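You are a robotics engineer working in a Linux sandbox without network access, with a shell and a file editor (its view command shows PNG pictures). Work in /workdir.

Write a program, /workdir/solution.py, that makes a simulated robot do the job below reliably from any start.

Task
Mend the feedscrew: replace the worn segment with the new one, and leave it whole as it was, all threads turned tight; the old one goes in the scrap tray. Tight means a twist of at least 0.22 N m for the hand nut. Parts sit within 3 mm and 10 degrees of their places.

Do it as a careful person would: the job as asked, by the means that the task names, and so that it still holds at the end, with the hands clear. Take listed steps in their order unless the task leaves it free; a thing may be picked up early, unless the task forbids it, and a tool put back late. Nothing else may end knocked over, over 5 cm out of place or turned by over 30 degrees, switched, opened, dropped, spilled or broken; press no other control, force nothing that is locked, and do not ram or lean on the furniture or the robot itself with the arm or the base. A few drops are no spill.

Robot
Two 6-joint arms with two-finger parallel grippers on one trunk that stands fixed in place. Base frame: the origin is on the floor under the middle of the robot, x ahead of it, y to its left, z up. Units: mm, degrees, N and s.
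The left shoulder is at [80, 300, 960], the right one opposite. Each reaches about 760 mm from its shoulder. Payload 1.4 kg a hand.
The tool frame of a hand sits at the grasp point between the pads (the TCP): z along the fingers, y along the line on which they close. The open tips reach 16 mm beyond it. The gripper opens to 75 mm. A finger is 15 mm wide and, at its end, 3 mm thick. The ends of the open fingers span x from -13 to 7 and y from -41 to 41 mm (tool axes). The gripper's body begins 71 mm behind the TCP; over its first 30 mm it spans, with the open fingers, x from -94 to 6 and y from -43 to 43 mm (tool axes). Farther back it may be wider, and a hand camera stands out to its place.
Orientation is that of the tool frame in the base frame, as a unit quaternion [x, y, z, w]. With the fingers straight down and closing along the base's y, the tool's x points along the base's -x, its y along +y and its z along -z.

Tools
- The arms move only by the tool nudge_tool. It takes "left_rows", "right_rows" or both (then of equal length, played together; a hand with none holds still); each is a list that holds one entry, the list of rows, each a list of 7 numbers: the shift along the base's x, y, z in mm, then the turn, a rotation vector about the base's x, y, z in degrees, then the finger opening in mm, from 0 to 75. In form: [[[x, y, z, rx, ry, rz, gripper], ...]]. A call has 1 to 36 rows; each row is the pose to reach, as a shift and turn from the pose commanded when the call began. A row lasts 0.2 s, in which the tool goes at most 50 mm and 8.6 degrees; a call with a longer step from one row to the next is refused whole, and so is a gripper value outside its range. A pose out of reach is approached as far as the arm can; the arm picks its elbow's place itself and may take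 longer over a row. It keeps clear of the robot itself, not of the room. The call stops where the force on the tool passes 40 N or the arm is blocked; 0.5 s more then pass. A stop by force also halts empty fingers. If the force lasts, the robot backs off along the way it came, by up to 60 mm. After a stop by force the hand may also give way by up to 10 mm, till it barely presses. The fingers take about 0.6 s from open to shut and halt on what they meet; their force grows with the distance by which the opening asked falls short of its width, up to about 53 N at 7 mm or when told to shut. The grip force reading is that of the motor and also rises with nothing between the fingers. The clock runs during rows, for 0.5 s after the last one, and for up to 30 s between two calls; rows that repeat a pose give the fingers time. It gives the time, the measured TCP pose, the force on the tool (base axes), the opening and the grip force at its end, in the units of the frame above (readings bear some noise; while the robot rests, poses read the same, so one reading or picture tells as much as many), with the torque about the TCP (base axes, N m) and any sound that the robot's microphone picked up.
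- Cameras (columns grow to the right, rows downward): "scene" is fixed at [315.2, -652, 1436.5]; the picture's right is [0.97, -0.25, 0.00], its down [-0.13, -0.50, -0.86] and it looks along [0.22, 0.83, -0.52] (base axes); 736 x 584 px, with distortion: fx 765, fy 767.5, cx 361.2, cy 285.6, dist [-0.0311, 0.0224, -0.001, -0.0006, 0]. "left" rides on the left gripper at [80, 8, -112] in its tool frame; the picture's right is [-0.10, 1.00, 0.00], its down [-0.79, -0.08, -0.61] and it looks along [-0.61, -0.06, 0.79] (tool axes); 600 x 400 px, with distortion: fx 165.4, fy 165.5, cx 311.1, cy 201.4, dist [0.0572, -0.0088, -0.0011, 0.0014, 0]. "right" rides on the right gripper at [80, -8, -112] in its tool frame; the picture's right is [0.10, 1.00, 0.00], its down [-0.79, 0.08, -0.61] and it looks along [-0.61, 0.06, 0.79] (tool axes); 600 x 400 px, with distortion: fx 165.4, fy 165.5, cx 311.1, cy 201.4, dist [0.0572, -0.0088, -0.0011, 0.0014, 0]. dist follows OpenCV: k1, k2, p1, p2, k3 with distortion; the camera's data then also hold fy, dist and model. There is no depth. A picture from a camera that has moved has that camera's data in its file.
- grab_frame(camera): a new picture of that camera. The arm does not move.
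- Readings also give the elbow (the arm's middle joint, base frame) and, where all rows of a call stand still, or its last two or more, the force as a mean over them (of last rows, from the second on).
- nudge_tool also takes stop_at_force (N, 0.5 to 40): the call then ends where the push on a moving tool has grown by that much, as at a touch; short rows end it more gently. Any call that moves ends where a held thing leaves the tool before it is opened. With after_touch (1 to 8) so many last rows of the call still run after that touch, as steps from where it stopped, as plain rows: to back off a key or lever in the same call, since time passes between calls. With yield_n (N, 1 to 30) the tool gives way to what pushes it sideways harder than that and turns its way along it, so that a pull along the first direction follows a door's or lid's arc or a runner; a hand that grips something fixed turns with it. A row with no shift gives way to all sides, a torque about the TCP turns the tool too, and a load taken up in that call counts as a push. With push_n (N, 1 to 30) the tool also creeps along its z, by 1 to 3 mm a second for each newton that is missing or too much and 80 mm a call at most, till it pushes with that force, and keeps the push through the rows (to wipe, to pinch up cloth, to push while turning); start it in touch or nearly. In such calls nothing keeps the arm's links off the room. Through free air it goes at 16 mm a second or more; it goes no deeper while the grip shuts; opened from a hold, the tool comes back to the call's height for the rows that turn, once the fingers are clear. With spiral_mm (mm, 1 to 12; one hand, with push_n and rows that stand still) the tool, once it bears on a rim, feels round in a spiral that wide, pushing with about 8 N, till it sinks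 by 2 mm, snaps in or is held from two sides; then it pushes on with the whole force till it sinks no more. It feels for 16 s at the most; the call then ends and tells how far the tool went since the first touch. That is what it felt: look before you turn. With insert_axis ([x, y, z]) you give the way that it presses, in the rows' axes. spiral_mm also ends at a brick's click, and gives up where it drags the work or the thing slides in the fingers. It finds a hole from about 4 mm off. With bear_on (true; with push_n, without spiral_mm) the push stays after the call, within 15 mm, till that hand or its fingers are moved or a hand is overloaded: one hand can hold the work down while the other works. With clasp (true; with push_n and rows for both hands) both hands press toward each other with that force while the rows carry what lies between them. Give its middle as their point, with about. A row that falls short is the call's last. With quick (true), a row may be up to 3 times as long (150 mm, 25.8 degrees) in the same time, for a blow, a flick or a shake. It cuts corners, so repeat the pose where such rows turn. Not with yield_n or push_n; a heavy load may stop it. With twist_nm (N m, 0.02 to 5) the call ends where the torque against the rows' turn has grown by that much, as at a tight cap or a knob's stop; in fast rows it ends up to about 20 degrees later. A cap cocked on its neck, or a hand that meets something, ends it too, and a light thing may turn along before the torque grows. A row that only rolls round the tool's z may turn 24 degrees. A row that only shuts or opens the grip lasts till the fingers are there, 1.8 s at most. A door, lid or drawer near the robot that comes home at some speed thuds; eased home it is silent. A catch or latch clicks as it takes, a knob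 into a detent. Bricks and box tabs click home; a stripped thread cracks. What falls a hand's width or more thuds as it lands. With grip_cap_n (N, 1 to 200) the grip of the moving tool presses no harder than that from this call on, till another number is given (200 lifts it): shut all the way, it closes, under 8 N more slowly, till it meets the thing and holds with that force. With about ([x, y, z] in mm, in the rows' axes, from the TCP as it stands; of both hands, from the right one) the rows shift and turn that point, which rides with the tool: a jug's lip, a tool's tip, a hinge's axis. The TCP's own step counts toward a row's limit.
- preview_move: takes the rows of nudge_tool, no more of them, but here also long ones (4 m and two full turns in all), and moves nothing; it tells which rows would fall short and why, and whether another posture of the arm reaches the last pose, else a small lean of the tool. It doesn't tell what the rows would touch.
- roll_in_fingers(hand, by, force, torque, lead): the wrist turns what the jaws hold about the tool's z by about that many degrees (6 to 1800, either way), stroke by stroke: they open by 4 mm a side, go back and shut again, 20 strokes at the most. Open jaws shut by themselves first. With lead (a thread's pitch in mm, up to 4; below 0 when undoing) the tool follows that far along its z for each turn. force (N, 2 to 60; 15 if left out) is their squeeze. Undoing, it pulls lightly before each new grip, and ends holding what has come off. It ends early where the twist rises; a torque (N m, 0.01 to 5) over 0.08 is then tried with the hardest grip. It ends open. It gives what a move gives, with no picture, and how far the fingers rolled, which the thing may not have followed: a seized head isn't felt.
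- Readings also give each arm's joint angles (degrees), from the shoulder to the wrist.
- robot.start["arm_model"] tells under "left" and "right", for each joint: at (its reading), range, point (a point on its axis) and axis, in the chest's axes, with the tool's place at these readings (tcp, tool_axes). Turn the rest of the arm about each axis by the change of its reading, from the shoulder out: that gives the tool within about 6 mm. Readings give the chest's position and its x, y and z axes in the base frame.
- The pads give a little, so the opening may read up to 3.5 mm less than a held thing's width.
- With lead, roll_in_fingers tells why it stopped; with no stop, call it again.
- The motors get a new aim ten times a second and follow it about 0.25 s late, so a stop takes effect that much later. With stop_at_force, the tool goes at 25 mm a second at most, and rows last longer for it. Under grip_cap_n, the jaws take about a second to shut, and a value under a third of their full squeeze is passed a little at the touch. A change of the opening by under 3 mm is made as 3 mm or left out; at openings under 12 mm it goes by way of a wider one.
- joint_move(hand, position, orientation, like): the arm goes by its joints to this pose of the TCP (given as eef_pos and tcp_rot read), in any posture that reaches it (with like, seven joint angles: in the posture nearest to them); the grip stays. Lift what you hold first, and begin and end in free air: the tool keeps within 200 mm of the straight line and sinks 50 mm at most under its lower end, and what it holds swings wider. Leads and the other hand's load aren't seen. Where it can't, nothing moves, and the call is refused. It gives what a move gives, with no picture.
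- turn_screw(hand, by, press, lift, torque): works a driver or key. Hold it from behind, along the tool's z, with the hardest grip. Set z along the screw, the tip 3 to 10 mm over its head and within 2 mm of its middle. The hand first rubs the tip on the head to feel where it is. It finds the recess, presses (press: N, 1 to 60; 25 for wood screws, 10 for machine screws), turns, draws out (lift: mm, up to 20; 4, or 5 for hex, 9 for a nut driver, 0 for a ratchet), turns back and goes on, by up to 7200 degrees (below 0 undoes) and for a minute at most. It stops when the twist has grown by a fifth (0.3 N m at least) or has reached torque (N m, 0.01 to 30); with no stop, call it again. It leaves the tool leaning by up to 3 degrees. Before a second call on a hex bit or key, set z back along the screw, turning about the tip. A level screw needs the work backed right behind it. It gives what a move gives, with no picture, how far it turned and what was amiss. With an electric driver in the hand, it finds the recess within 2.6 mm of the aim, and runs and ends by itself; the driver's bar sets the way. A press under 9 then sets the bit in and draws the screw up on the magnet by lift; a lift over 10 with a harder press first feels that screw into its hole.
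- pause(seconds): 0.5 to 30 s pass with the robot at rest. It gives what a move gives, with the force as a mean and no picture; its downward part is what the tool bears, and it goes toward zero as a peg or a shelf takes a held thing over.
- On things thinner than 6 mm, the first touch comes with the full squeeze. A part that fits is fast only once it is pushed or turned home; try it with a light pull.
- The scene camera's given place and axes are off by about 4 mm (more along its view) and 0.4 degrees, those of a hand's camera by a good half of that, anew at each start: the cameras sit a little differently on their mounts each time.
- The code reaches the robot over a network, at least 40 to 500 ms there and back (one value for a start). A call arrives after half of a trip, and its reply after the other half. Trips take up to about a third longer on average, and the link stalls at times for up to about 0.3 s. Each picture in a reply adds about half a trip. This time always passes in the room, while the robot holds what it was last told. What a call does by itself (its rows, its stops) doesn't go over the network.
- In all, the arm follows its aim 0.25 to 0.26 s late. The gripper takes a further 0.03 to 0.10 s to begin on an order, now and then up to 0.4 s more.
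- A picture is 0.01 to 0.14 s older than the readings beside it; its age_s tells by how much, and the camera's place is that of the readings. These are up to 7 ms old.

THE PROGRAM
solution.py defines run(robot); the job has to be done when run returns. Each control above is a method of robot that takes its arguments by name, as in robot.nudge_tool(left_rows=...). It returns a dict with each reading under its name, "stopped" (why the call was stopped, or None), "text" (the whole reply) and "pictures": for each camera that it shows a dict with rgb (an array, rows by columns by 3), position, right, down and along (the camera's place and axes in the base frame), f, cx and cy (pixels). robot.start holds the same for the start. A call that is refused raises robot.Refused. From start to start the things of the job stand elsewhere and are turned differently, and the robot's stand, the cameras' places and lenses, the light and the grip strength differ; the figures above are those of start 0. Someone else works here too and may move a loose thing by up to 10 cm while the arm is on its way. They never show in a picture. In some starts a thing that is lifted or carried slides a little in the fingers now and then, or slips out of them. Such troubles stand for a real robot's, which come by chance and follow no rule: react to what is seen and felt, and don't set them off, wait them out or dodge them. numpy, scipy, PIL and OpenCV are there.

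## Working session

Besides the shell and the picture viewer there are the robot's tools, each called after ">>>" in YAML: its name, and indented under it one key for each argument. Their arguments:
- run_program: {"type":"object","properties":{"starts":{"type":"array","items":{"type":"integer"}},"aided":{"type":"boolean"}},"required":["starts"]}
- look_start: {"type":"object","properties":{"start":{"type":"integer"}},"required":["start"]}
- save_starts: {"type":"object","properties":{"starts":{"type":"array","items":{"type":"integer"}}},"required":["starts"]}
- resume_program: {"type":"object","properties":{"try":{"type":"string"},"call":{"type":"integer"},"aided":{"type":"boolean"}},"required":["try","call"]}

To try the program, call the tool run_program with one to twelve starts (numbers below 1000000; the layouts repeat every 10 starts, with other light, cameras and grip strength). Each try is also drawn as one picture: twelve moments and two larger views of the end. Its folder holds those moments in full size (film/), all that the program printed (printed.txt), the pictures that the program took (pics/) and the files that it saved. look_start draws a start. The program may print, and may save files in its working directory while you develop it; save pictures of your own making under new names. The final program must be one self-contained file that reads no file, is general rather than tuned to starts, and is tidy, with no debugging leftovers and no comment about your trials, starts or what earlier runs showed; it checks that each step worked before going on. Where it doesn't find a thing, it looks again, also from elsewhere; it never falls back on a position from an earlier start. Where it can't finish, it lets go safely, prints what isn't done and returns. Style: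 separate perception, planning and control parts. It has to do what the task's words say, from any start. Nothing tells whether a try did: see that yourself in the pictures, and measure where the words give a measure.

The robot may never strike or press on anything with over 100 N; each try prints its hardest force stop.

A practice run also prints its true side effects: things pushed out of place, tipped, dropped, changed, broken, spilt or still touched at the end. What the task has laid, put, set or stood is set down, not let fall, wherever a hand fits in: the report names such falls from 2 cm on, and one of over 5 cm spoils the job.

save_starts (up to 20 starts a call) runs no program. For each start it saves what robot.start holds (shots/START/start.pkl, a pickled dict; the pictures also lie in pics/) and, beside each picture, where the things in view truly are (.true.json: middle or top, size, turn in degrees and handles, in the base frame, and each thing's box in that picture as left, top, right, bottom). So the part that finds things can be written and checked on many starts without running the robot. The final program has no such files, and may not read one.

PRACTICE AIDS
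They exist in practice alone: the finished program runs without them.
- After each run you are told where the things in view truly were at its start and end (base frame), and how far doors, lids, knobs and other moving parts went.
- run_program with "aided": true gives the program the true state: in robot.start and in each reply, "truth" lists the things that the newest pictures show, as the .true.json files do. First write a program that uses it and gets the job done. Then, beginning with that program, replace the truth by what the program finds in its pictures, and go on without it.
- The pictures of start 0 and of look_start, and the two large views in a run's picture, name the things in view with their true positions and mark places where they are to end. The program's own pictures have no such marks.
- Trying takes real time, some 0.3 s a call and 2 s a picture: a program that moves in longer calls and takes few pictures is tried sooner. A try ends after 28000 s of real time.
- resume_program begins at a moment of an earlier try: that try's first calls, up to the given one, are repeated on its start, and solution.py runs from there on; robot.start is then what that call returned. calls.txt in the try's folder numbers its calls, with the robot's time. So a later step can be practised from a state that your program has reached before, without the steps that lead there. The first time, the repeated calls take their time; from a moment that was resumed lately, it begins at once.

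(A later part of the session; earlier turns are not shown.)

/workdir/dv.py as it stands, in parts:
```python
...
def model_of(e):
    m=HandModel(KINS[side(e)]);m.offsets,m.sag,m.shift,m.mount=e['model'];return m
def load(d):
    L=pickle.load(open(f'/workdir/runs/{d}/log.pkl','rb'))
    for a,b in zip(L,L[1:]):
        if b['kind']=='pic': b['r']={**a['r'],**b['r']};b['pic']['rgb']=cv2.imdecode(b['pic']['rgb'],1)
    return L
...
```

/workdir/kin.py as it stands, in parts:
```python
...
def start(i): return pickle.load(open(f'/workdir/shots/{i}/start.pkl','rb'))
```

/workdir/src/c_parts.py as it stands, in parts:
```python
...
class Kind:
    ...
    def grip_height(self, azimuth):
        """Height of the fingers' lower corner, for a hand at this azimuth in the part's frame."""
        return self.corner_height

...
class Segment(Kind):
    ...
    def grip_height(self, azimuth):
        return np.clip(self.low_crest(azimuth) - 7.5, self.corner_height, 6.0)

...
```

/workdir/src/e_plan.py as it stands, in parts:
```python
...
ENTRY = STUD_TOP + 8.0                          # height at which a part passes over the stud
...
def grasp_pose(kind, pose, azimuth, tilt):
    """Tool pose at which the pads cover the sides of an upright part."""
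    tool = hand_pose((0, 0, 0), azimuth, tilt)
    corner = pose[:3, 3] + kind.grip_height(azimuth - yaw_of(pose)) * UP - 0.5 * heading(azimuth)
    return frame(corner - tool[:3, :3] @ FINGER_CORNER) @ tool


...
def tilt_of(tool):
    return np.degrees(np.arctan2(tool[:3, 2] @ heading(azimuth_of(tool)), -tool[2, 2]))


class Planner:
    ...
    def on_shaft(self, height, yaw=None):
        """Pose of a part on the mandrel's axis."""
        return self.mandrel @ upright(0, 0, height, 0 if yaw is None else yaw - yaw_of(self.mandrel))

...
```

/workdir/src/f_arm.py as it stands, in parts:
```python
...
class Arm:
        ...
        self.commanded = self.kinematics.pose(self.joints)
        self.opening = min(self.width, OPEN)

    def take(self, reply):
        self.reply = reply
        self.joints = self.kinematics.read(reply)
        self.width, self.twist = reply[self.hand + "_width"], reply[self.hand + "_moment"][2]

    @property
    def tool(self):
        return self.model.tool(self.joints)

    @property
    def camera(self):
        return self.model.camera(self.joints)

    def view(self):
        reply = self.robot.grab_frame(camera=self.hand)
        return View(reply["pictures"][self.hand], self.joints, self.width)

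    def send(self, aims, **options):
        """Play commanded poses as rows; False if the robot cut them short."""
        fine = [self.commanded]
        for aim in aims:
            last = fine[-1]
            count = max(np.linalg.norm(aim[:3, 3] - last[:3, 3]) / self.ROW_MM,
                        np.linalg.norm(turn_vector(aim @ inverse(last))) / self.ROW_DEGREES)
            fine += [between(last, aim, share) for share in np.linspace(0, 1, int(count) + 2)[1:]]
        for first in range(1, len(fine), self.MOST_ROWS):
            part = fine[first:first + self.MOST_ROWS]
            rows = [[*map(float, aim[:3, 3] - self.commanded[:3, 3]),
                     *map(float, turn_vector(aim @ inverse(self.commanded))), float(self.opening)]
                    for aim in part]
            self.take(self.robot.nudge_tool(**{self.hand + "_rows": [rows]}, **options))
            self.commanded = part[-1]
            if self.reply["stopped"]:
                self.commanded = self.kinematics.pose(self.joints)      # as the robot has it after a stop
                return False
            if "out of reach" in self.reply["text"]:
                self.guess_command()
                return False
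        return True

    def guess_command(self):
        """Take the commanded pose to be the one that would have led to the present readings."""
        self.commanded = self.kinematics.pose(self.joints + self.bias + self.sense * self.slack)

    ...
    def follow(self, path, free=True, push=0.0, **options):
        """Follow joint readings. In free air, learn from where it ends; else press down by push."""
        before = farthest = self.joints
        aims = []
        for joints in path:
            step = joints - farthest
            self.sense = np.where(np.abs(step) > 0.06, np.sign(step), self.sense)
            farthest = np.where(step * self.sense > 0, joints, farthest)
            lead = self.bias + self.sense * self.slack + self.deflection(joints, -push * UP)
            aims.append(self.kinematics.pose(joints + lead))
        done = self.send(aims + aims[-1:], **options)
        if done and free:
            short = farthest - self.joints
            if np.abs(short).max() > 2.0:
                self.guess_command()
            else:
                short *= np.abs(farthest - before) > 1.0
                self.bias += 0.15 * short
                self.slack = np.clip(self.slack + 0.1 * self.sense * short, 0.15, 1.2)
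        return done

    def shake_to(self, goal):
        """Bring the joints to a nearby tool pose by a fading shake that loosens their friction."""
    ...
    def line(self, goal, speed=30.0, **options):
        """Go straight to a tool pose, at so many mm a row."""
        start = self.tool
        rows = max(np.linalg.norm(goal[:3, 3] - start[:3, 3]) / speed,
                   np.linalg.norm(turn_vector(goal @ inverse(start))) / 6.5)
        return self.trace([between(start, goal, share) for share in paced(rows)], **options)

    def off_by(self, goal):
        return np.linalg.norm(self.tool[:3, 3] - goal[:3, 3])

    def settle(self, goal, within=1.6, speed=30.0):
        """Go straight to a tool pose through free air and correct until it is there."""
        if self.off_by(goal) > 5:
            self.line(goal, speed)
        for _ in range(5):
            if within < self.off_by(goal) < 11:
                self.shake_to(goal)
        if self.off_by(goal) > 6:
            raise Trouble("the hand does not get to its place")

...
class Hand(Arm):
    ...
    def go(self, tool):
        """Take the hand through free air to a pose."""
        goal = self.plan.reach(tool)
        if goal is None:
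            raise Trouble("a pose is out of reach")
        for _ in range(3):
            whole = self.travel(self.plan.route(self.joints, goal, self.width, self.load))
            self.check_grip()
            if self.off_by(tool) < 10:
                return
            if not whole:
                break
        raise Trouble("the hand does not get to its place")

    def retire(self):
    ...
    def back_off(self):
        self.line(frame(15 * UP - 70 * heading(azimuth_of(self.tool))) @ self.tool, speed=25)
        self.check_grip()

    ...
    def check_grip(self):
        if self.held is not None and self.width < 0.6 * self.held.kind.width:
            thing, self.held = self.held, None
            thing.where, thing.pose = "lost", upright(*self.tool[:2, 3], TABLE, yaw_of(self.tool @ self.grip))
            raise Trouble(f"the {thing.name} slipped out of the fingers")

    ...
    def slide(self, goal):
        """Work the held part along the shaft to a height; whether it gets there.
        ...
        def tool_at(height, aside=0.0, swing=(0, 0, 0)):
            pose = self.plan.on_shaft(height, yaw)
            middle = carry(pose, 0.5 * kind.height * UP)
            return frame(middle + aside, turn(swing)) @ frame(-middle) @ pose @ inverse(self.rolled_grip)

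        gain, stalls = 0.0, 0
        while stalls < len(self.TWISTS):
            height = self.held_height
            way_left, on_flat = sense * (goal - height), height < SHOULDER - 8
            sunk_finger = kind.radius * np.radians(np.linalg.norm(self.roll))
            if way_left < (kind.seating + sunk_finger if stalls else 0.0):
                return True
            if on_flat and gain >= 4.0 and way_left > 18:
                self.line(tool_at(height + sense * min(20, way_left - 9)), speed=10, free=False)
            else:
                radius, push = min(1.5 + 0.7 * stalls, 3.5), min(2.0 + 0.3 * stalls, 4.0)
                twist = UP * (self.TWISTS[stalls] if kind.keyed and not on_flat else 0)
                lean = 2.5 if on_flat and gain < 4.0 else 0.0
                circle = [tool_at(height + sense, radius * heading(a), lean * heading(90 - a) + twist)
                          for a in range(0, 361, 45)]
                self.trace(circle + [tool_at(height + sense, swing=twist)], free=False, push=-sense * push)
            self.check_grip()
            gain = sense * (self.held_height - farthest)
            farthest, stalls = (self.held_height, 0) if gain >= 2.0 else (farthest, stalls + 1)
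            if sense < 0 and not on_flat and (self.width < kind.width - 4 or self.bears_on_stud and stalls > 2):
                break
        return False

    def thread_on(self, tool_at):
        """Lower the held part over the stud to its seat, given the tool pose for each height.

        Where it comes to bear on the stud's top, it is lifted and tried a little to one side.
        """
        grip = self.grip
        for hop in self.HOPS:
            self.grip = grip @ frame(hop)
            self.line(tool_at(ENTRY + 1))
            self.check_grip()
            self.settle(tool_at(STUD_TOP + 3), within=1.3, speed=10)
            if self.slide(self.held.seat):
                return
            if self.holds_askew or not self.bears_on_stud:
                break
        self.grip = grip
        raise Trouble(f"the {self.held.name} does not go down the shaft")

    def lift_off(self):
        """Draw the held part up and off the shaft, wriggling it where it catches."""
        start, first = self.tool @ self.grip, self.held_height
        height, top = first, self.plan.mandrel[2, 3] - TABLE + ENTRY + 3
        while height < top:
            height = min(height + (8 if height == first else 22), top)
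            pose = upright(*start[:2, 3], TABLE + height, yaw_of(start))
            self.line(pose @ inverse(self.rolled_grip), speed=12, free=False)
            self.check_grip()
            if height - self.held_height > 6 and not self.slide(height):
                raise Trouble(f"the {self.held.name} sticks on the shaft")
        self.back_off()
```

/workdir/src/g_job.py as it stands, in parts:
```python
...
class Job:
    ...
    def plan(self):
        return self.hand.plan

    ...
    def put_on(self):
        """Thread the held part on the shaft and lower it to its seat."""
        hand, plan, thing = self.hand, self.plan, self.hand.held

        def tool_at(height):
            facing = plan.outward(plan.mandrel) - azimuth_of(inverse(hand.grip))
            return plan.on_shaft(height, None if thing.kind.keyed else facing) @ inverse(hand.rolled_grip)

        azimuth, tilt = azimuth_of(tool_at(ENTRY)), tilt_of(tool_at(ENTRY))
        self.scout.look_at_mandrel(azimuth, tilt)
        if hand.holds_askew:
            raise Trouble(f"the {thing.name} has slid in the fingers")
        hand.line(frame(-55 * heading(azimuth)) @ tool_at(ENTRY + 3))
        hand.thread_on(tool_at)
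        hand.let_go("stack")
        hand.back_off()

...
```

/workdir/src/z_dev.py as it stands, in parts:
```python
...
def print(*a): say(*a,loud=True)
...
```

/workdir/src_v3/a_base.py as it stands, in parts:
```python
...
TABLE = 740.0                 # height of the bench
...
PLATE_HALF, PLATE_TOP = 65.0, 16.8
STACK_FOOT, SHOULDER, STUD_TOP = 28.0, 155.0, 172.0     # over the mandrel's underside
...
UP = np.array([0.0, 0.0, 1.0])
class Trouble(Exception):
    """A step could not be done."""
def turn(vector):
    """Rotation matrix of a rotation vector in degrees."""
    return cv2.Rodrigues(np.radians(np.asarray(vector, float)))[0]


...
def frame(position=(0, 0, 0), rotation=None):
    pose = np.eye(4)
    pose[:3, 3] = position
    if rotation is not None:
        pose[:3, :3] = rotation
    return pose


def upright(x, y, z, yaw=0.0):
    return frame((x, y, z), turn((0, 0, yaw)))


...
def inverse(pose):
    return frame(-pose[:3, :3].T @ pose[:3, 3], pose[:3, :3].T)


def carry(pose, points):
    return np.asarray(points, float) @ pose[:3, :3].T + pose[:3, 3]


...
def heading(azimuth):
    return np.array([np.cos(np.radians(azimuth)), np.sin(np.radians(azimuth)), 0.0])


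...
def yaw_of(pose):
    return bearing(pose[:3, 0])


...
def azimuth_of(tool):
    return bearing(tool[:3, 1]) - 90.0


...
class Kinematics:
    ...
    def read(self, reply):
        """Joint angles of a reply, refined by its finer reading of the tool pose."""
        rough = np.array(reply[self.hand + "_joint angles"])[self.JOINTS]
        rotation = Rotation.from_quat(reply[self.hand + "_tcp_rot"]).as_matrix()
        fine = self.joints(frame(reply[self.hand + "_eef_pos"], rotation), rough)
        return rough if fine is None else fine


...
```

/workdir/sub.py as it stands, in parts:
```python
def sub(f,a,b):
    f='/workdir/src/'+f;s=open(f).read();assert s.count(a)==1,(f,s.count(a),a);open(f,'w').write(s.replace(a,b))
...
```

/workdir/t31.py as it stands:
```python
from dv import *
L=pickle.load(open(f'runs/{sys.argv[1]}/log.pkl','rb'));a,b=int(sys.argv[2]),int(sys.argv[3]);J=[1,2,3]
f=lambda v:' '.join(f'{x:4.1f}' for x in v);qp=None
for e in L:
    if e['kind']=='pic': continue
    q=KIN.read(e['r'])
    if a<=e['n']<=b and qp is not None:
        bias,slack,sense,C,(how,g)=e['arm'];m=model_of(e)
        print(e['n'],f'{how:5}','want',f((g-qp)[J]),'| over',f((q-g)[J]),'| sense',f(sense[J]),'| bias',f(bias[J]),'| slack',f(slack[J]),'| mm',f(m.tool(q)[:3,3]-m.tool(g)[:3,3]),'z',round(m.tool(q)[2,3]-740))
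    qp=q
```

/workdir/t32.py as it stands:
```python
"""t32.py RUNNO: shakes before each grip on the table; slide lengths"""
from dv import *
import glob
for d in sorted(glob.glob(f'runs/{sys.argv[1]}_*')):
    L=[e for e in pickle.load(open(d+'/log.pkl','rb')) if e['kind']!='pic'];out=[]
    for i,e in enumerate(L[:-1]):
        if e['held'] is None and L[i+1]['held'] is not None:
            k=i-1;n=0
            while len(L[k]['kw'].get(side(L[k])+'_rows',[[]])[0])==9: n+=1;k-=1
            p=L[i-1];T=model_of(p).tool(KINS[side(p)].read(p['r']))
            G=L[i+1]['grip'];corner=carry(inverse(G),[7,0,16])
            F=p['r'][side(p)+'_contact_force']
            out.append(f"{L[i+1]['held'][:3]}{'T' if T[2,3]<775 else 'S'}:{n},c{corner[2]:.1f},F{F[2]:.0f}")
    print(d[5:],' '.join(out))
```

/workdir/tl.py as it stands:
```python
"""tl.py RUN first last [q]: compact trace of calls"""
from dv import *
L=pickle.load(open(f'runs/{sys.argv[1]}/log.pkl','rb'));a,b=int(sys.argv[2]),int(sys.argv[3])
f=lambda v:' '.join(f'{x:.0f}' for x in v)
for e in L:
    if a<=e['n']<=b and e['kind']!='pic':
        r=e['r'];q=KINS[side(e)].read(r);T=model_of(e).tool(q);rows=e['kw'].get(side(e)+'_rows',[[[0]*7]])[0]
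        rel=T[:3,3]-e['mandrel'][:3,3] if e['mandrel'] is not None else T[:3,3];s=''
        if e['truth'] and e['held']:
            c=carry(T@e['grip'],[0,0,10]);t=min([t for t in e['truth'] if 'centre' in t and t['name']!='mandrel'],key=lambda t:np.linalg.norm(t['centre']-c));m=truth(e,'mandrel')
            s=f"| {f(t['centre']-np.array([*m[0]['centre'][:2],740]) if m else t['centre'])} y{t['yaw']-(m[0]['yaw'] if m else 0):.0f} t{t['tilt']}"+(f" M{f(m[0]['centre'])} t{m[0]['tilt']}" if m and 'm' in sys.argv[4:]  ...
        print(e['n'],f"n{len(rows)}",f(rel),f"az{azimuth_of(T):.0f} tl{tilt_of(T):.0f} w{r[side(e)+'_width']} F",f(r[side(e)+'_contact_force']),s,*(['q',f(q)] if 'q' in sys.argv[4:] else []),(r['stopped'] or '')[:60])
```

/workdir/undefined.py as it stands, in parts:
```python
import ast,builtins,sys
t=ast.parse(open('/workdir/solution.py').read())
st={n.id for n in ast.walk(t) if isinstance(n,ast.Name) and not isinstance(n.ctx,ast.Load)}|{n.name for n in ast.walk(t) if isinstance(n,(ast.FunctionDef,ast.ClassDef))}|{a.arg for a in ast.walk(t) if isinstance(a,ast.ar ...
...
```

```bash
cd /workdir; grep -H "look.*segment" runs/0{28,29,30,39}_*/trace.txt | grep -v worn | grep "yaw \(-39\|122\|6\|4\|-4\) " | cut -c6-140; python - <<'E'
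from dv import *
import glob
best=[]
for f in sorted(glob.glob('runs/0[0-3]*/log.pkl')):
    try: L=pickle.load(open(f,'rb'))
    except Exception: continue
    mx=(0,0,0)
    for e in L:
        T=e.get('truth')
        if not T: continue
        m=[t for t in T if t['name']=='mandrel' and 'centre' in t]
        if not m: continue
        for t in T:
            if 'segment' in t['name'] and 'centre' in t and np.linalg.norm(np.array(t['centre'][:2])-m[0]['centre'][:2])<3 and t['centre'][2]<880:
                d=(t['yaw']-m[0]['yaw']+90)%180-90
                if abs(d)>abs(mx[0]): mx=(round(d),e['n'],int(t['centre'][2]))
    best.append((f[5:-8],mx))
print([b for b in best if abs(b[1][0])>=5], len(best))
E
```

```text
028_start33/trace.txt:24@42  look new segment False [582.1 -17.1] err [100.1 -73.1 -27.8] yaw 122 tilt 0
028_start33/trace.txt:26@47  look new segment False [582.1 -17.1] err [100.1 -73.1 -27.8] yaw 122 tilt 0
028_start33/trace.txt:33@59  look new segment False [582.1 -17.1] err [100.1 -73.1 -27.8] yaw 122 tilt 0
028_start33/trace.txt:35@64  look new segment False [582.1 -17.1] err [100.1 -73.1 -27.8] yaw 122 tilt 0
028_start33/trace.txt:41@73  look new segment False [582.1 -17.1] err [100.1 -73.1 -27.8] yaw 122 tilt 0
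028_start33/trace.txt:43@78  look new segment False [582.1 -17.1] err [100.1 -73.1 -27.8] yaw 122 tilt 0
028_start37/trace.txt:204@467  look new segment True [341.3 171. ] err [1.3 0.  1.1] yaw 4 tilt 0
028_start37/trace.txt:234@536  look segment 3 True [599.2 246.2] err [0.2 3.2 2.3] yaw -4 tilt 0
028_start39/trace.txt:204@433  look new segment True [375.5 218.2] err [-8.5 11.2  3.8] yaw -39 tilt 0
028_start39/trace.txt:260@535  look segment 3 True [327.  125.3] err [-4.   1.3  2.7] yaw 6 tilt 0
030_start47/trace.txt:254@576  look segment 3 True [472.7 367.6] err [-1.3  2.6  2.9] yaw 4 tilt 0
039_start53/trace.txt:202@455  look new segment True [328.1 148.3] err [-1.9  1.3  0.4] yaw 6 tilt 0
039_start57/trace.txt:218@501  look new segment True [342.6 170.8] err [ 2.6 -0.2  0.6] yaw 4 tilt 0
039_start59/trace.txt:230@547  look segment 3 True [385.5 -26.3] err [-3.5 -0.3  2.1] yaw 4 tilt 0
  File "<stdin>", line 16, in <module>
KeyError: 'n'
```

```bash
cd /workdir; for f in runs/0{28,30,39}_*/trace.txt; do awk -v f=${f:5:11} '/== [2-6] /{on=1} /== 7 /{on=0} on&&/slide to/{printf "%s %s; ", f, $0} END{}' $f; done | tr ';' '\n' | cut -c1-80 | head -40; python - <<'E'
from dv import *
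import glob
first=[];second=[]
for d in sorted(glob.glob('runs/039_*')):
    L=[e for e in pickle.load(open(d+'/log.pkl','rb')) if e['kind']!='pic']
    for i,e in enumerate(L[:-2]):
        if e['held'] is None and L[i+1]['held'] is not None and L[i+1]['arm'][4][0]=='touch' and 'seg' in L[i+1]['held']:
            o=[]
            for p in L[i+1:i+3]:
                m=model_of(p);q=KIN.read(p['r']);g=p['arm'][4][1]
                o.append(((m.tool(q)[2,3]-m.tool(g)[2,3]),tilt_of(m.tool(q))-tilt_of(m.tool(g))))
            first.append(o[0]);second.append(o[1])
print(np.array(first).T);print(np.array(second).T)
E
```

```text
030_start44 191@450  slide to 183 True got 186.3 w 51.9
 030_start47 178@433  slide to 165 True got 172.1 w 52.1
 039_start54 182@447  slide to 64 True got 58.2 w 52.0
 039_start54 201@502  slide to 86 True got 76.2 w 47.8
 039_start54 205@513  slide to 108 True got 108.2 w 47.4
 039_start54 207@518  slide to 130 True got 119.7 w 47.2
 039_start54 260@674  slide to 152 True got 140.9 w 45.0
 039_start54 269@700  slide to 174 False got 143.7 w 45.0
 039_start54 271@705  slide to 152 True got 143.3 w 45.0
 039_start54 280@730  slide to 174 False got 145.5 w 45.0
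 039_start54 402@1094  slide to 56 False got 83.5 w 45.4
 039_start54 414@1113  slide to 65 True got 59.2 w 52.2
 
[[-3.3 -2.  -0.8 -2.6 -2.6 -1.6 -0.8 -1.9  0.5 -1.8 -2.8 -3.  -2.2 -5.7 -6.4 -6.3 -1.3 -3.3 -0.3 -3.9 -3.1 -1.5 -4.3 -2.1 -0.1 -2.9 -4.2 -2.4 -3.  -2.2 -1.4]
 [-0.1 -0.   0.1 -0.5 -0.3 -0.3 -0.  -0.3 -0.1 -0.1  0.1 -0.3 -0.2 -0.3 -0.2 -0.2 -0.2 -0.4 -0.3 -0.2 -0.3 -0.2 -0.3 -0.1 -0.1 -0.5 -0.3 -0.4 -0.3 -0.2  0.1]]
[[-3.  -2.6 -0.8 -4.8 -2.9 -0.3 -1.  -0.2 -0.2 -0.4 -3.2 -2.2 -3.5 -3.2 -0.4 -0.6 -3.  -2.9 -1.5 -2.9 -3.4 -1.4 -3.1 -1.8 -2.2 -3.3 -3.4 -2.2  0.7 -1.6 -2.5]
 [-0.4 -0.3 -0.1 -0.6 -0.3 -0.1 -0.1 -0.2 -0.2 -0.1 -0.1  0.1 -0.4 -0.6 -0.1 -0.  -0.3 -0.6 -0.1 -0.2 -0.3 -0.4 -0.3 -0.2  0.  -0.7 -0.3 -0.6  0.2 -0.2 -0. ]]
```

```bash
cd /workdir; cp -r src src_v5; cat sub.py; cat > ed11.py <<'E'
from sub import *
F='src/f_arm.py'
sub(F,'''                return False
            if "out of reach" in self.reply["text"]:
                self.guess_command()
                return False
''','''                return False
''')
sub(F,'''        if done and free:
            short = farthest - self.joints
            if np.abs(short).max() > 2.0:
                self.guess_command()
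            else:
                short *= np.abs(farthest - before) > 1.0
                self.bias += 0.15 * short
                self.slack = np.clip(self.slack + 0.1 * self.sense * short, 0.15, 1.2)
''','''        short = farthest - self.joints
        if done and free and np.abs(short).max() < 2.0:
            short *= np.abs(farthest - before) > 1.0
            self.bias += 0.15 * short
            self.slack = np.clip(self.slack + 0.1 * self.sense * short, 0.15, 1.2)
''')
sub(F,'''        for _ in range(5):
            if within < self.off_by(goal) < 11:
                self.shake_to(goal)
        if self.off_by(goal) > 6:
''','''        bias = self.bias.copy()
        for _ in range(5):
            if within < self.off_by(goal) < 11:
                self.shake_to(goal)
        if self.off_by(goal) > within:      # something may be in the way, so nothing is learnt
            self.bias = bias
        if self.off_by(goal) > 6:
''')
sub(F,'''            if not whole:
                break
        raise''','''            if not whole:
                break
            self.guess_command()
        raise''')
sub(F,'''            pose = self.plan.on_shaft(height, yaw)
            middle = carry(pose, 0.5 * kind.height * UP)
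            return frame(middle + aside, turn(swing)) @ frame(-middle) @ pose @ inverse(self.rolled_grip)

        gain, stalls = 0.0, 0
''','''            pose = frame(drift) @ self.plan.on_shaft(height, yaw)
            middle = carry(pose, 0.5 * kind.height * UP)
            return frame(middle + aside, turn(swing)) @ frame(-middle) @ pose @ inverse(self.rolled_grip)

        gain, stalls, drift = 0.0, 0, np.zeros(3)
''')
sub(F,'''            if way_left < (kind.seating + sunk_finger if stalls else 0.0):
                return True
''','''            if way_left < (kind.seating + sunk_finger if stalls and sense < 0 else 0.0):
                return True
            if on_flat and stalls:      # the shaft stands where it holds the part
                drift = (self.held_middle - self.plan.on_shaft(height)[:3, 3]) * [1, 1, 0]
''')
sub(F,'''            if sense < 0 and not on_flat and (self.width < kind.width - 4 or self.bears_on_stud and stalls > 2):
                break
        return False
''','''            near_start = on_flat == (sense > 0)
            if near_start and (self.width < kind.width - 4 or self.bears_on_stud and stalls > 2):
                break
        return False

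    def pass_over_stud(self, tool):
        """Bring the held part from the side to a tool pose over the stud."""
        beside = frame(3 * UP - 55 * heading(azimuth_of(tool))) @ tool
        self.line(beside)
        self.line(tool)
        self.check_grip()
        if self.off_by(tool) > 12:
            self.line(beside)
            raise Trouble(f"the {self.held.name} does not pass over the stud")
''')
sub(F,'''            self.line(tool_at(ENTRY + 1))
            self.check_grip()
            self.settle(tool_at(STUD_TOP + 3), within=1.3, speed=10)
''','''            self.settle(tool_at(STUD_TOP + 3), within=1.3, speed=10)
''')
sub(F,'''            if self.holds_askew or not self.bears_on_stud:
                break
''','''            if self.holds_askew or not self.bears_on_stud:
                break
            self.line(tool_at(ENTRY + 1))
            self.check_grip()
''')
sub(F,'''    @property
    def bears_on_stud''','''    @property
    def held_middle(self):
        return carry(self.tool @ self.grip, 0.5 * self.held.kind.height * UP)

    @property
    def bears_on_stud''')
sub(F,'''        start, first = self.tool @ self.grip, self.held_height
        height, top = first, self.plan.mandrel[2, 3] - TABLE + ENTRY + 3
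        while height < top:
            height = min(height + (8 if height == first else 22), top)
            pose = upright(*start[:2, 3], TABLE + height, yaw_of(start))
            self.line(pose @ inverse(self.rolled_grip), speed=12, free=False)
            self.check_grip()
            if height - self.held_height > 6 and not self.slide(height):
                raise Trouble(f"the {self.held.name} sticks on the shaft")
        self.back_off()''','''        place, yaw, step = self.held_middle[:2], yaw_of(self.tool @ self.grip), 8
        height, top = self.held_height, self.plan.mandrel[2, 3] - TABLE + ENTRY + 3
        while height < top:
            if height < SHOULDER - 8 and self.width < self.held.kind.width - 4:
                raise Trouble(f"the {self.held.name} has slid in the fingers")
            height, step = min(height + step, top), 22
            self.line(upright(*place, TABLE + height, yaw) @ inverse(self.rolled_grip), speed=12, free=False)
            self.check_grip()
            if height - self.held_height > 6:
                if not self.slide(height):
                    raise Trouble(f"the {self.held.name} sticks on the shaft")
                place = self.held_middle[:2]
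        self.back_off()''')
sub('src/g_job.py','''        hand.line(frame(-55 * heading(azimuth)) @ tool_at(ENTRY + 3))
''','''        hand.pass_over_stud(tool_at(ENTRY + 3))
''')
sub('src/e_plan.py','''    corner = pose[:3, 3] + kind.grip_height(azimuth - yaw_of(pose)) * UP - 0.5 * heading(azimuth)
''','''    over_table = 2.5 if pose[2, 3] < TABLE + STACK_FOOT else 0.0
    height = max(kind.grip_height(azimuth - yaw_of(pose)), over_table)
    corner = pose[:3, 3] + height * UP - 0.5 * heading(azimuth)
''')
E
python ed11.py; sed -n '/def slide/,/def pass_over/p' src/f_arm.py
```

```text
def sub(f,a,b):
    f='/workdir/src/'+f;s=open(f).read();assert s.count(a)==1,(f,s.count(a),a);open(f,'w').write(s.replace(a,b))
def span(f,a,z,b):
    f='/workdir/src/'+f;s=open(f).read();i=s.index(a);j=s.index(z,i+1) if z else len(s);open(f,'w').write(s[:i]+b+s[j:])
    def slide(self, goal):
        """Work the held part along the shaft to a height; whether it gets there.

        It wriggles with a light push and twists above the shaft's flat. Where it glides, it goes straight on.
        """
        farthest, kind = self.held_height, self.held.kind
        sense = np.sign(goal - farthest)
        yaw = yaw_of(self.plan.mandrel if kind.keyed and sense < 0 else self.tool @ self.grip)

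        def tool_at(height, aside=0.0, swing=(0, 0, 0)):
            pose = self.plan.on_shaft(height, yaw)
            middle = carry(pose, 0.5 * kind.height * UP)
            return frame(middle + aside, turn(swing)) @ frame(-middle) @ pose @ inverse(self.rolled_grip)

        gain, stalls = 0.0, 0
        while stalls < len(self.TWISTS):
            height = self.held_height
            way_left, on_flat = sense * (goal - height), height < SHOULDER - 8
            sunk_finger = kind.radius * np.radians(np.linalg.norm(self.roll))
            if way_left < (kind.seating + sunk_finger if stalls else 0.0):
                return True
            if on_flat and gain >= 4.0 and way_left > 18:
                self.line(tool_at(height + sense * min(20, way_left - 9)), speed=10, free=False)
            else:
                radius, push = min(1.5 + 0.7 * stalls, 3.5), min(2.0 + 0.3 * stalls, 4.0)
                twist = UP * (self.TWISTS[stalls] if kind.keyed and not on_flat else 0)
                lean = 2.5 if on_flat and gain < 4.0 else 0.0
                circle = [tool_at(height + sense, radius * heading(a), lean * heading(90 - a) + twist)
                          for a in range(0, 361, 45)]
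                self.trace(circle + [tool_at(height + sense, swing=twist)], free=False, push=-sense * push)
            self.check_grip()
            gain = sense * (self.held_height - farthest)
            farthest, stalls = (self.held_height, 0) if gain >= 2.0 else (farthest, stalls + 1)
            if sense < 0 and not on_flat and (self.width < kind.width - 4 or self.bears_on_stud and stalls > 2):
                break
        return False

    def thread_on(self, tool_at):
        """Lower the held part over the stud to its seat, given the tool pose for each height.

        Where it comes to bear on the stud's top, it is lifted and tried a little to one side.
        """
        grip = self.grip
        for hop in self.HOPS:
            self.grip = grip @ frame(hop)
            self.line(tool_at(ENTRY + 1))
            self.check_grip()
            self.settle(tool_at(STUD_TOP + 3), within=1.3, speed=10)
            if self.slide(self.held.seat):
                return
            if self.holds_askew or not self.bears_on_stud:
                break
        self.grip = grip
        raise Trouble(f"the {self.held.name} does not go down the shaft")

    def lift_off(self):
        """Draw the held part up and off the shaft, wriggling it where it catches."""
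        start, first = self.tool @ self.grip, self.held_height
        height, top = first, self.plan.mandrel[2, 3] - TABLE + ENTRY + 3
        while height < top:
            height = min(height + (8 if height == first else 22), top)
            pose = upright(*start[:2, 3], TABLE + height, yaw_of(start))
            self.line(pose @ inverse(self.rolled_grip), speed=12, free=False)
            self.check_grip()
            if height - self.held_height > 6 and not self.slide(height):
                raise Trouble(f"the {self.held.name} sticks on the shaft")
        self.back_off()Traceback (most recent call last):
  File "/workdir/ed11.py", line 3, in <module>
    sub(F,'''                return False
    ~~~^^^^^^^^^^^^^^^^^^^^^^^^^^^^^^^^^^
                if "out of reach" in self.reply["text"]:
                ^^^^^^^^^^^^^^^^^^^^^^^^^^^^^^^^^^^^^^^^
    ...<2 lines>...
    ''','''                return False
    ^^^^^^^^^^^^^^^^^^^^^^^^^^^^^^^^^^^
    ''')
    ^^^^
  File "/workdir/sub.py", line 2, in sub
    f='/workdir/src/'+f;s=open(f).read();assert s.count(a)==1,(f,s.count(a),a);open(f,'w').write(s.replace(a,b))
                          ~~~~^^^
FileNotFoundError: [Errno 2] No such file or directory: '/workdir/src/src/f_arm.py'
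```

```bash
cd /workdir; python - <<'E'
s=open('ed11.py').read()
s=s.replace("'src/","'").replace("TABLE + STACK_FOOT else","TABLE + PLATE_TOP else")
s=s.replace("""'''            near_start = on_flat == (sense > 0)
            if near_start and (self.width < kind.width - 4 or self.bears_on_stud and stalls > 2):
""","""'''            if self.holds_loosely and on_flat == (sense > 0) or sense < 0 and self.bears_on_stud and stalls > 2:
""")
s=s.replace("if height < SHOULDER - 8 and self.width < self.held.kind.width - 4:","if height < FLAT_END and self.holds_loosely:")
s+='''
sub(F,"height < SHOULDER - 8","height < FLAT_END")
sub(F,"""    @property
    def held_height""","""    @property
    def holds_loosely(self):
        return self.width < self.held.kind.width - 4

    @property
    def held_height""")
sub(F,"""Where it glides, it goes straight on.
""","""Where it glides, it goes straight on.
        A part that is only loosely held is not taken past the end of the flat.
""")
sub('e_plan.py',"RAISED_JOINTS = ","FLAT_END = SHOULDER - 8.0                       # height below which the shaft guides a part\\nRAISED_JOINTS = ")
'''
open('ed11.py','w').write(s)
E
python ed11.py && python build.py resume=039_start54:6 && python undefined.py; diff <(cat src_v5/[a-g]*.py) <(cat src/[a-g]*.py) | grep -c '^[<>]'; cat build.py | head -40
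```

```text
resume at call 175
undefined set()
unused {'_', '__len__', '__add__', '__getattr__', 'run'}
unknown attrs set()
79
"""build.py [final] [resume=RUN:STEP] [stop=K] [exp=file]"""
import sys,glob,pickle,base64
a=dict(x.split('=') if '=' in x else (x,1) for x in sys.argv[1:])
s=''.join(open(f).read() for f in sorted(glob.glob('/workdir/src/[a-y]_*.py')))
if 'final' not in a:
    d=open('/workdir/src/z_dev.py').read();R=None
    if 'exp' in a: d=d.replace('#EXPERIMENT',open(a['exp']).read())
    if 'resume' in a:
        run,k=a['resume'].split(':');S=pickle.load(open(f'/workdir/runs/{run}/states.pkl','rb'))
        n=[n for n,b in S.items() if pickle.loads(b)['k']==int(k)][0];R=(n,base64.b64encode(S[n]).decode());print('resume at call',n)
    s+=d+f"\nRESUME={R!r}\nSTOP={a.get('stop',99)}\nLOUD={'loud' in a}\n"
compile(s,'solution.py','exec');open('/workdir/solution.py','w').write(s)
```

```bash
cd /workdir; python build.py resume=039_start54:6 stop=10
```

```text
resume at call 175
```

>>> resume_program:
  try: "039_start54"
  call: 175
  aided: true

```text
start 54: the program ran to its end; ended at 711 s after 124 calls; force stops 0; side effects: none; picture: runs/040_start54/film.png
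truly, at the start (base frame, mm): mandrel middle [517.0, 151.0, 826.0], turned -110.0 degrees; segment middle [517.0, 151.0, 782.0], turned -110.0 degrees; segment middle [347.0, 271.0, 754.0], turned -40.0 degrees; segment middle [517.0, 151.0, 839.0], turned -110.0 degrees; segment middle [517.0, 151.0, 867.0], turned -110.0 degrees; end collar middle [517.0, 151.0, 889.0], turned -110.0 degrees; hand nut middle [517.0, 151.0, 909.0], turned -110.0 degrees; worn segment middle [517.0, 151.0, 810.0], turned -110.0 degrees; scrap tray top [567.0, -25.0, 744.0], turned -86.0 degrees; green plug middle [607.0, 385.0, 747.0], turned -180.0 degrees; lab bottle middle [620.0, -400.0, 938.0], turned -90.0 degrees; lab beaker middle [450.0, -510.0, 917.0], turned -90.0 degrees; yellow plug middle [649.0, 377.0, 747.0], turned 0.0 degrees; scrap tray middle [567.0, -25.0, 754.0], turned -86.0 degrees; cap middle [620.0, -400.0, 999.0], turned -90.0 degrees; top left counter drawer middle [522.0, -570.0, 744.0], slid to 0.0 (shut 0.0, open 445.0)
truly, at the end (base frame, mm): mandrel middle [517.0, 151.0, 826.0], turned -110.0 degrees; segment middle [517.0, 151.0, 782.0], turned -110.0 degrees; segment middle [517.0, 151.0, 810.0], turned -109.0 degrees; segment middle [517.0, 151.0, 839.0], turned -111.0 degrees; segment middle [517.0, 151.0, 867.0], turned -111.0 degrees; end collar middle [601.0, 299.0, 748.0], turned -91.0 degrees; hand nut middle [505.0, 322.0, 752.0], turned 129.0 degrees; worn segment middle [571.0, -32.0, 758.0], turned -139.0 degrees; scrap tray top [566.0, -26.0, 744.0], turned -86.0 degrees; lab beaker middle [450.0, -510.0, 917.0], turned -90.0 degrees; scrap tray middle [566.0, -26.0, 754.0], turned -86.0 degrees; cap middle [620.0, -400.0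, 999.0], turned -90.0 degrees; lab bottle middle [620.0, -400.0, 938.0], turned -90.0 degrees; green plug middle [607.0, 385.0, 747.0], turned -180.0 degrees; leaflet middle [767.0, 98.0, 873.0], turned -90.0 degrees; yellow plug middle [649.0, 377.0, 747.0], turned 0.0 degrees
truly, parts that move: top left counter drawer slides from 0 (shut) to 445 (open) mm: 0 at the start, 0 to 0 on the way, 0 at the end
```

```bash
cd /workdir; cut -c1-120 runs/040_start54/trace.txt | grep -v "mandrel err"; python tl.py 040_start54 178 192 m | cut -c1-140; python t32.py 040
```

```text
175@434 == 6 take off the worn segment
177@436  on shaft worn segment 0.0
180@443  shut worn segment True w 52.2 az 15 u 8.3
190@462  look scrap tray True [565.9 -26.6] err [-1.1 -1.6  0.8] yaw -91 tilt 0
194@469  let go tray [563.3 -24.  765.2]
195@471 == 7 put on the new segment
197@477  look new segment True [346.9 273.7] err [-0.1  2.7  2.1] yaw -1 tilt 0
205@496  shut new segment True w 52.8 az 51 u 6.7
231@560  slide to 56 True got 59.1 w 52.2
232@562  let go stack [509.9 153.2 818.8]
233@564  put on [('man', 826, -110), ('seg', 782, -110), ('seg', 810, -109)]
235@566  on shaft new segment 0.0
235@566 == 8 put on the segment 3
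237@570  look segment 3 True [357.  396.4] err [-0.   1.4  1.4] yaw 1 tilt 0
245@588  shut segment 3 True w 52.0 az -0 u 8.4
262@628  slide to 85 True got 83.6 w 51.8
263@630  let go stack [514.5 152.1 845. ]
264@632  put on [('man', 826, -110), ('seg', 782, -110), ('seg', 810, -109), ('seg', 839, -111)]
266@633  on shaft segment 3 0.0
266@633 == 9 put on the segment 4
268@638  look segment 4 True [465.4 432.4] err [-1.6  2.4  0.7] yaw 1 tilt 0
276@657  shut segment 4 True w 52.2 az -0 u 8.3
295@705  slide to 113 True got 112.1 w 51.8
296@706  let go stack [515.5 151.4 873.2]
297@708  put on [('man', 826, -110), ('seg', 782, -110), ('seg', 810, -109), ('seg', 839, -111), ('seg', 867, -111)]
299@710  on shaft segment 4 0.0
299@710 end cpu 6
178 n6 -48 2 74 az-3 tl48 w74.2 F -4 0 2  
179 n6 -7 1 73 az-3 tl48 w74.2 F -3 1 2  
180 n2 -8 2 73 az-4 tl48 w52.2 F -7 0 3  
181 n4 -8 0 77 az-4 tl48 w52.2 F 0 1 -4 | 0 0 73 y0 t1 M517 151 826 t0 
182 n6 -9 0 102 az-4 tl47 w52.2 F 1 0 -4 | 0 0 99 y0 t1 M517 151 826 t0 
183 n5 -9 0 122 az-4 tl47 w52.2 F 0 0 -3 | 0 0 120 y0 t1 M517 151 826 t0 
184 n6 -9 1 144 az-4 tl47 w52.2 F 0 1 -3 | 0 0 143 y0 t1 M517 151 826 t0 
185 n6 -9 1 166 az-4 tl47 w52.2 F 1 1 -3 | 0 0 165 y0 t1 M517 151 826 t0 
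186 n6 -9 2 187 az-4 tl47 w52.2 F 0 0 -2 | -1 1 187 y0 t2 M517 151 826 t0 
187 n5 -11 1 196 az-4 tl47 w52.2 F 0 1 -3 | -3 0 195 y0 t1 M517 151 826 t0 
188 n6 -80 6 210 az-4 tl47 w52.2 F 4 -2 -1 | -73 4 210 y0 t1 M517 151 826 t0 
189 n16 13 -151 126 az-33 tl47 w52.0 F -4 3 -0 | 20 -155 124 y-29 t0 M517 151 826 t0 
191 n5 42 -174 59 az-33 tl47 w52.0 F -5 4 0 | 49 -177 57 y-29 t0 M517 151 826 t0 
192 n5 44 -174 26 az-33 tl48 w52.0 F -2 1 2 | 50 -178 23 y-29 t0 M517 151 826 t0 
040_start54 worS:0,c1.1,F2 newT:5,c4.0,F1 segT:5,c4.4,F9 segT:5,c4.5,F3
```

```bash
cd /workdir; python tl.py 040_start54 204 232 | cut -c1-100; python t31.py 040_start54 199 218 | cut -c1-160
```

```text
204 n9 -172 116 21 az44 tl49 w75.0 F 1 -1 1  
205 n2 -173 116 21 az45 tl48 w52.8 F 0 -0 -0  
206 n6 -173 117 88 az45 tl48 w52.6 F -0 1 -4 | -170 120 84 y70 t1 
207 n13 -78 35 138 az-24 tl48 w52.6 F -3 0 -0 | -73 32 135 y2 t1 
209 n6 -60 25 202 az-24 tl48 w52.6 F -1 1 -4 | -55 25 200 y1 t1 
210 n5 -10 4 199 az-24 tl48 w52.6 F -4 2 -1 | -6 3 198 y1 t1 
211 n4 -7 4 193 az-24 tl48 w52.6 F -0 -0 1 | -2 2 192 y1 t1 
212 n9 -6 2 194 az-24 tl48 w52.6 F 3 0 0 | -1 1 192 y1 t1 
213 n9 -6 4 192 az-24 tl48 w52.6 F 2 -0 2 | -2 2 190 y1 t1 
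214 n9 -6 3 194 az-24 tl48 w52.6 F 0 -0 -1 | -1 2 192 y1 t1 
215 n11 -9 3 187 az-25 tl47 w52.6 F 7 -1 0 | -4 2 185 y1 t2 
216 n11 -9 4 179 az-25 tl47 w52.4 F 6 -2 -1 | -4 2 177 y1 t2 
217 n11 -9 4 171 az-24 tl48 w52.4 F 6 -2 -0 | -3 3 169 y1 t1 
218 n11 -8 2 170 az-25 tl48 w52.4 F 4 -1 1 | -2 2 168 y1 t0 
219 n11 -6 3 168 az-24 tl48 w52.4 F 3 -2 -1 | -1 1 165 y2 t1 
220 n11 -6 1 165 az-25 tl49 w52.4 F 6 -2 -1 | 0 0 162 y1 t1 
221 n11 -6 1 161 az-24 tl49 w52.4 F 7 -2 -1 | 0 0 159 y1 t1 
222 n11 -6 2 157 az-24 tl48 w52.4 F 7 -1 -2 | 0 0 154 y1 t1 
223 n5 -6 1 139 az-25 tl49 w52.4 F -0 1 1 | 0 0 137 y1 t1 
224 n5 -6 1 122 az-25 tl49 w52.4 F -0 0 2 | 0 0 119 y1 t1 
225 n5 -5 3 106 az-24 tl49 w52.4 F 0 -1 2 | 0 0 102 y1 t1 
226 n5 -6 1 89 az-25 tl49 w52.4 F 1 -1 0 | 0 0 85 y1 t2 
227 n11 -6 0 88 az-25 tl49 w52.4 F 5 -1 -1 | 0 0 83 y1 t1 
228 n11 -6 0 85 az-25 tl49 w52.4 F 8 -2 -3 | 0 0 81 y1 t2 
229 n11 -6 0 82 az-25 tl49 w52.2 F 5 -0 -3 | 0 0 78 y2 t1 
230 n11 -6 0 80 az-25 tl49 w52.2 F 6 -2 -3 | 0 0 75 y2 t1 
231 n11 -6 0 78 az-25 tl49 w52.2 F 5 -1 -4 | 0 0 74 y2 t1 
232 n2 -6 1 78 az-25 tl49 w74.2 F 0 -0 0 | 0 0 70 y1 t0 
199 free  want  6.2  0.5 -6.1 | over -0.6 -0.2  1.1 | sense  1.0  1.0 -1.0 | bias -0.2 -0.1 -0.2 | slack  0.8  0.4  0.7 | mm -0.6 -1.1  1.7 z 22
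200 shake want  0.6  0.2 -1.1 | over -0.3 -0.1  0.0 | sense  0.0  0.0  0.0 | bias -0.1 -0.1 -0.4 | slack  0.9  0.4  0.8 | mm  1.7 -0.0  1.7 z 22
201 shake want  0.3  0.1 -0.0 | over -0.1  0.0 -0.4 | sense  0.0  0.0  0.0 | bias -0.0 -0.0 -0.4 | slack  0.9  0.4  0.8 | mm  1.6 -0.9  1.3 z 22
202 shake want  0.1 -0.0  0.4 | over -0.1  0.1 -0.7 | sense  0.0  0.0  0.0 | bias  0.0 -0.0 -0.3 | slack  0.9  0.4  0.8 | mm  1.9  0.4  1.4 z 22
203 shake want  0.1 -0.1  0.7 | over -0.3 -0.0 -0.1 | sense  0.0  0.0  0.0 | bias  0.1 -0.1  0.0 | slack  0.9  0.4  0.8 | mm  1.7 -0.3  1.5 z 22
204 shake want  0.3  0.0  0.1 | over -0.3  0.2 -0.6 | sense  0.0  0.0  0.0 | bias  0.2 -0.0  0.1 | slack  0.9  0.4  0.8 | mm  1.3 -0.6  1.6 z 22
205 grip  want  0.0 -0.1  0.0 | over -0.0 -0.0  0.4 | sense  0.0  0.0  0.0 | bias -0.1 -0.1 -0.4 | slack  0.9  0.4  0.8 | mm -0.8 -0.2 -0.2 z 22
206 free  want -17.5 -3.5 20.7 | over -0.5 -0.0  0.6 | sense -1.0 -1.0  1.0 | bias -0.1 -0.1 -0.4 | slack  0.9  0.4  0.8 | mm -0.8  0.6  1.7 z 88
207 free  want  1.0 -12.4 -15.0 | over  0.7 -0.0 -0.1 | sense  1.0 -1.0 -1.0 | bias -0.1 -0.1 -0.5 | slack  0.8  0.4  0.8 | mm -0.4  0.7 -4.2 z 139
209 free  want -3.3 -13.9 16.5 | over -0.1  0.6  0.1 | sense -1.0 -1.0  1.0 | bias -0.1 -0.1 -0.5 | slack  0.8  0.4  0.8 | mm -3.2 -0.4 -3.3 z 203
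210 free  want 11.5 -13.3  1.0 | over -0.3  1.0 -0.2 | sense  1.0 -1.0  1.0 | bias -0.1 -0.1 -0.5 | slack  0.8  0.5  0.8 | mm -3.9  0.6 -3.8 z 199
211 free  want  0.9  0.2 -1.5 | over  0.2 -0.1  0.2 | sense  1.0  1.0 -1.0 | bias -0.0 -0.3 -0.5 | slack  0.9  0.6  0.8 | mm -0.0  1.1 -1.6 z 194
212 shake want -0.2  0.1 -0.2 | over  0.4 -0.3 -0.0 | sense  0.0  0.0  0.0 | bias -0.0 -0.3 -0.5 | slack  0.9  0.6  0.8 | mm  1.0 -1.3 -1.0 z 194
213 shake want -0.4  0.3  0.0 | over  0.4  0.1 -0.2 | sense  0.0  0.0  0.0 | bias -0.2 -0.1 -0.5 | slack  0.9  0.6  0.8 | mm  0.6  1.0 -2.7 z 192
214 shake want -0.4 -0.1  0.2 | over  0.1  0.1 -0.3 | sense  0.0  0.0  0.0 | bias -0.4 -0.1 -0.5 | slack  0.9  0.6  0.8 | mm  0.1 -0.3 -1.0 z 194
215 push  want  0.0  0.1 -0.1 | over  0.4  0.3  0.3 | sense -1.0  1.0 -1.0 | bias -0.4 -0.1 -0.4 | slack  0.9  0.6  0.8 | mm -2.9 -0.3 -5.7 z 188
216 push  want  0.1  0.6 -1.8 | over  0.7  0.1  0.3 | sense -1.0  1.0 -1.0 | bias -0.4 -0.1 -0.4 | slack  0.9  0.6  0.8 | mm -2.1  0.6 -7.2 z 180
217 push  want -0.1  1.0 -2.2 | over  0.5  0.6 -0.4 | sense -1.0  1.0 -1.0 | bias -0.4 -0.1 -0.4 | slack  0.9  0.6  0.8 | mm -2.5  0.5 -7.2 z 172
218 push  want  0.2  0.4 -1.4 | over -0.1  0.2  0.0 | sense -1.0  1.0 -1.0 | bias -0.4 -0.1 -0.4 | slack  0.9  0.6  0.8 | mm -1.4 -0.8 -0.7 z 170
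```

```bash
cd /workdir; python - <<'E'
from dv import *
import glob
for d in sorted(glob.glob('runs/039_*')):
    L=[e for e in pickle.load(open(d+'/log.pkl','rb')) if e['kind']!='pic'];o=[];mx=[]
    for e in L:
        if 'arm' in e and e['arm'][4] and e['arm'][4][0]=='free':
            s='left' if 'left_rows' in e['kw'] else 'right'
            q=KINS[s].read(e['r']);dv=q-e['arm'][4][1]
            if e['n']<5: mx.append(round(float(np.abs(dv).max()),1))
            if np.abs(dv).max()>2: o.append((e['n'],s[0],int(np.abs(dv).argmax()),round(float(np.abs(dv).max()),1),round(e['r'][s+'_eef_pos'][2]-740),e['held'] and e['held'][:3]))
    print(d[5:],mx,o)
E
```

```text
039_start50 [0.5, 0.2, 0.2] []
039_start51 [0.3, 0.3, 0.3] []
039_start52 [0.3, 0.4] []
039_start53 [0.7, 1.0, 0.3] [(125, 'l', 3, 4.4, 96, None)]
039_start54 [0.4, 0.5, 0.8] [(443, 'l', 3, 6.2, 172, 'new'), (444, 'l', 3, 4.2, 179, 'new'), (449, 'l', 3, 8.6, 242, 'new'), (452, 'l', 3, 2.7, 24, 'new'), (455, 'l', 3, 2.4, 81, None), (471, 'l', 3, 6.9, 171, 'new'), (478, 'l', 3, 8.5, 258, 'new'), (482, 'l', 3, 2.6, 17, 'new'), (490, 'l', 3, 5.7, 13, None), (544, 'l', 1, 2.1, 190, 'seg'), (574, 'l', 1, 2.4, 177, 'seg'), (594, 'l', 2, 3.7, 77, None), (602, 'l', 2, 3.5, 189, 'end'), (659, 'l', 3, 6.9, 185, None), (715, 'l', 1, 3.9, 156, None), (736, 'l', 3, 3.8, 181, None), (761, 'l', 1, 4.1, 158, None), (784, 'l', 2, 4.4, 178, None), (787, 'l', 2, 4.9, 304, None)]
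039_start55 [0.3, 0.2, 0.3] []
039_start56 [0.5, 0.3] []
039_start57 [0.5, 0.2] []
039_start58 [0.6, 0.4, 0.3] []
039_start59 [0.4, 0.2, 0.5] []
```

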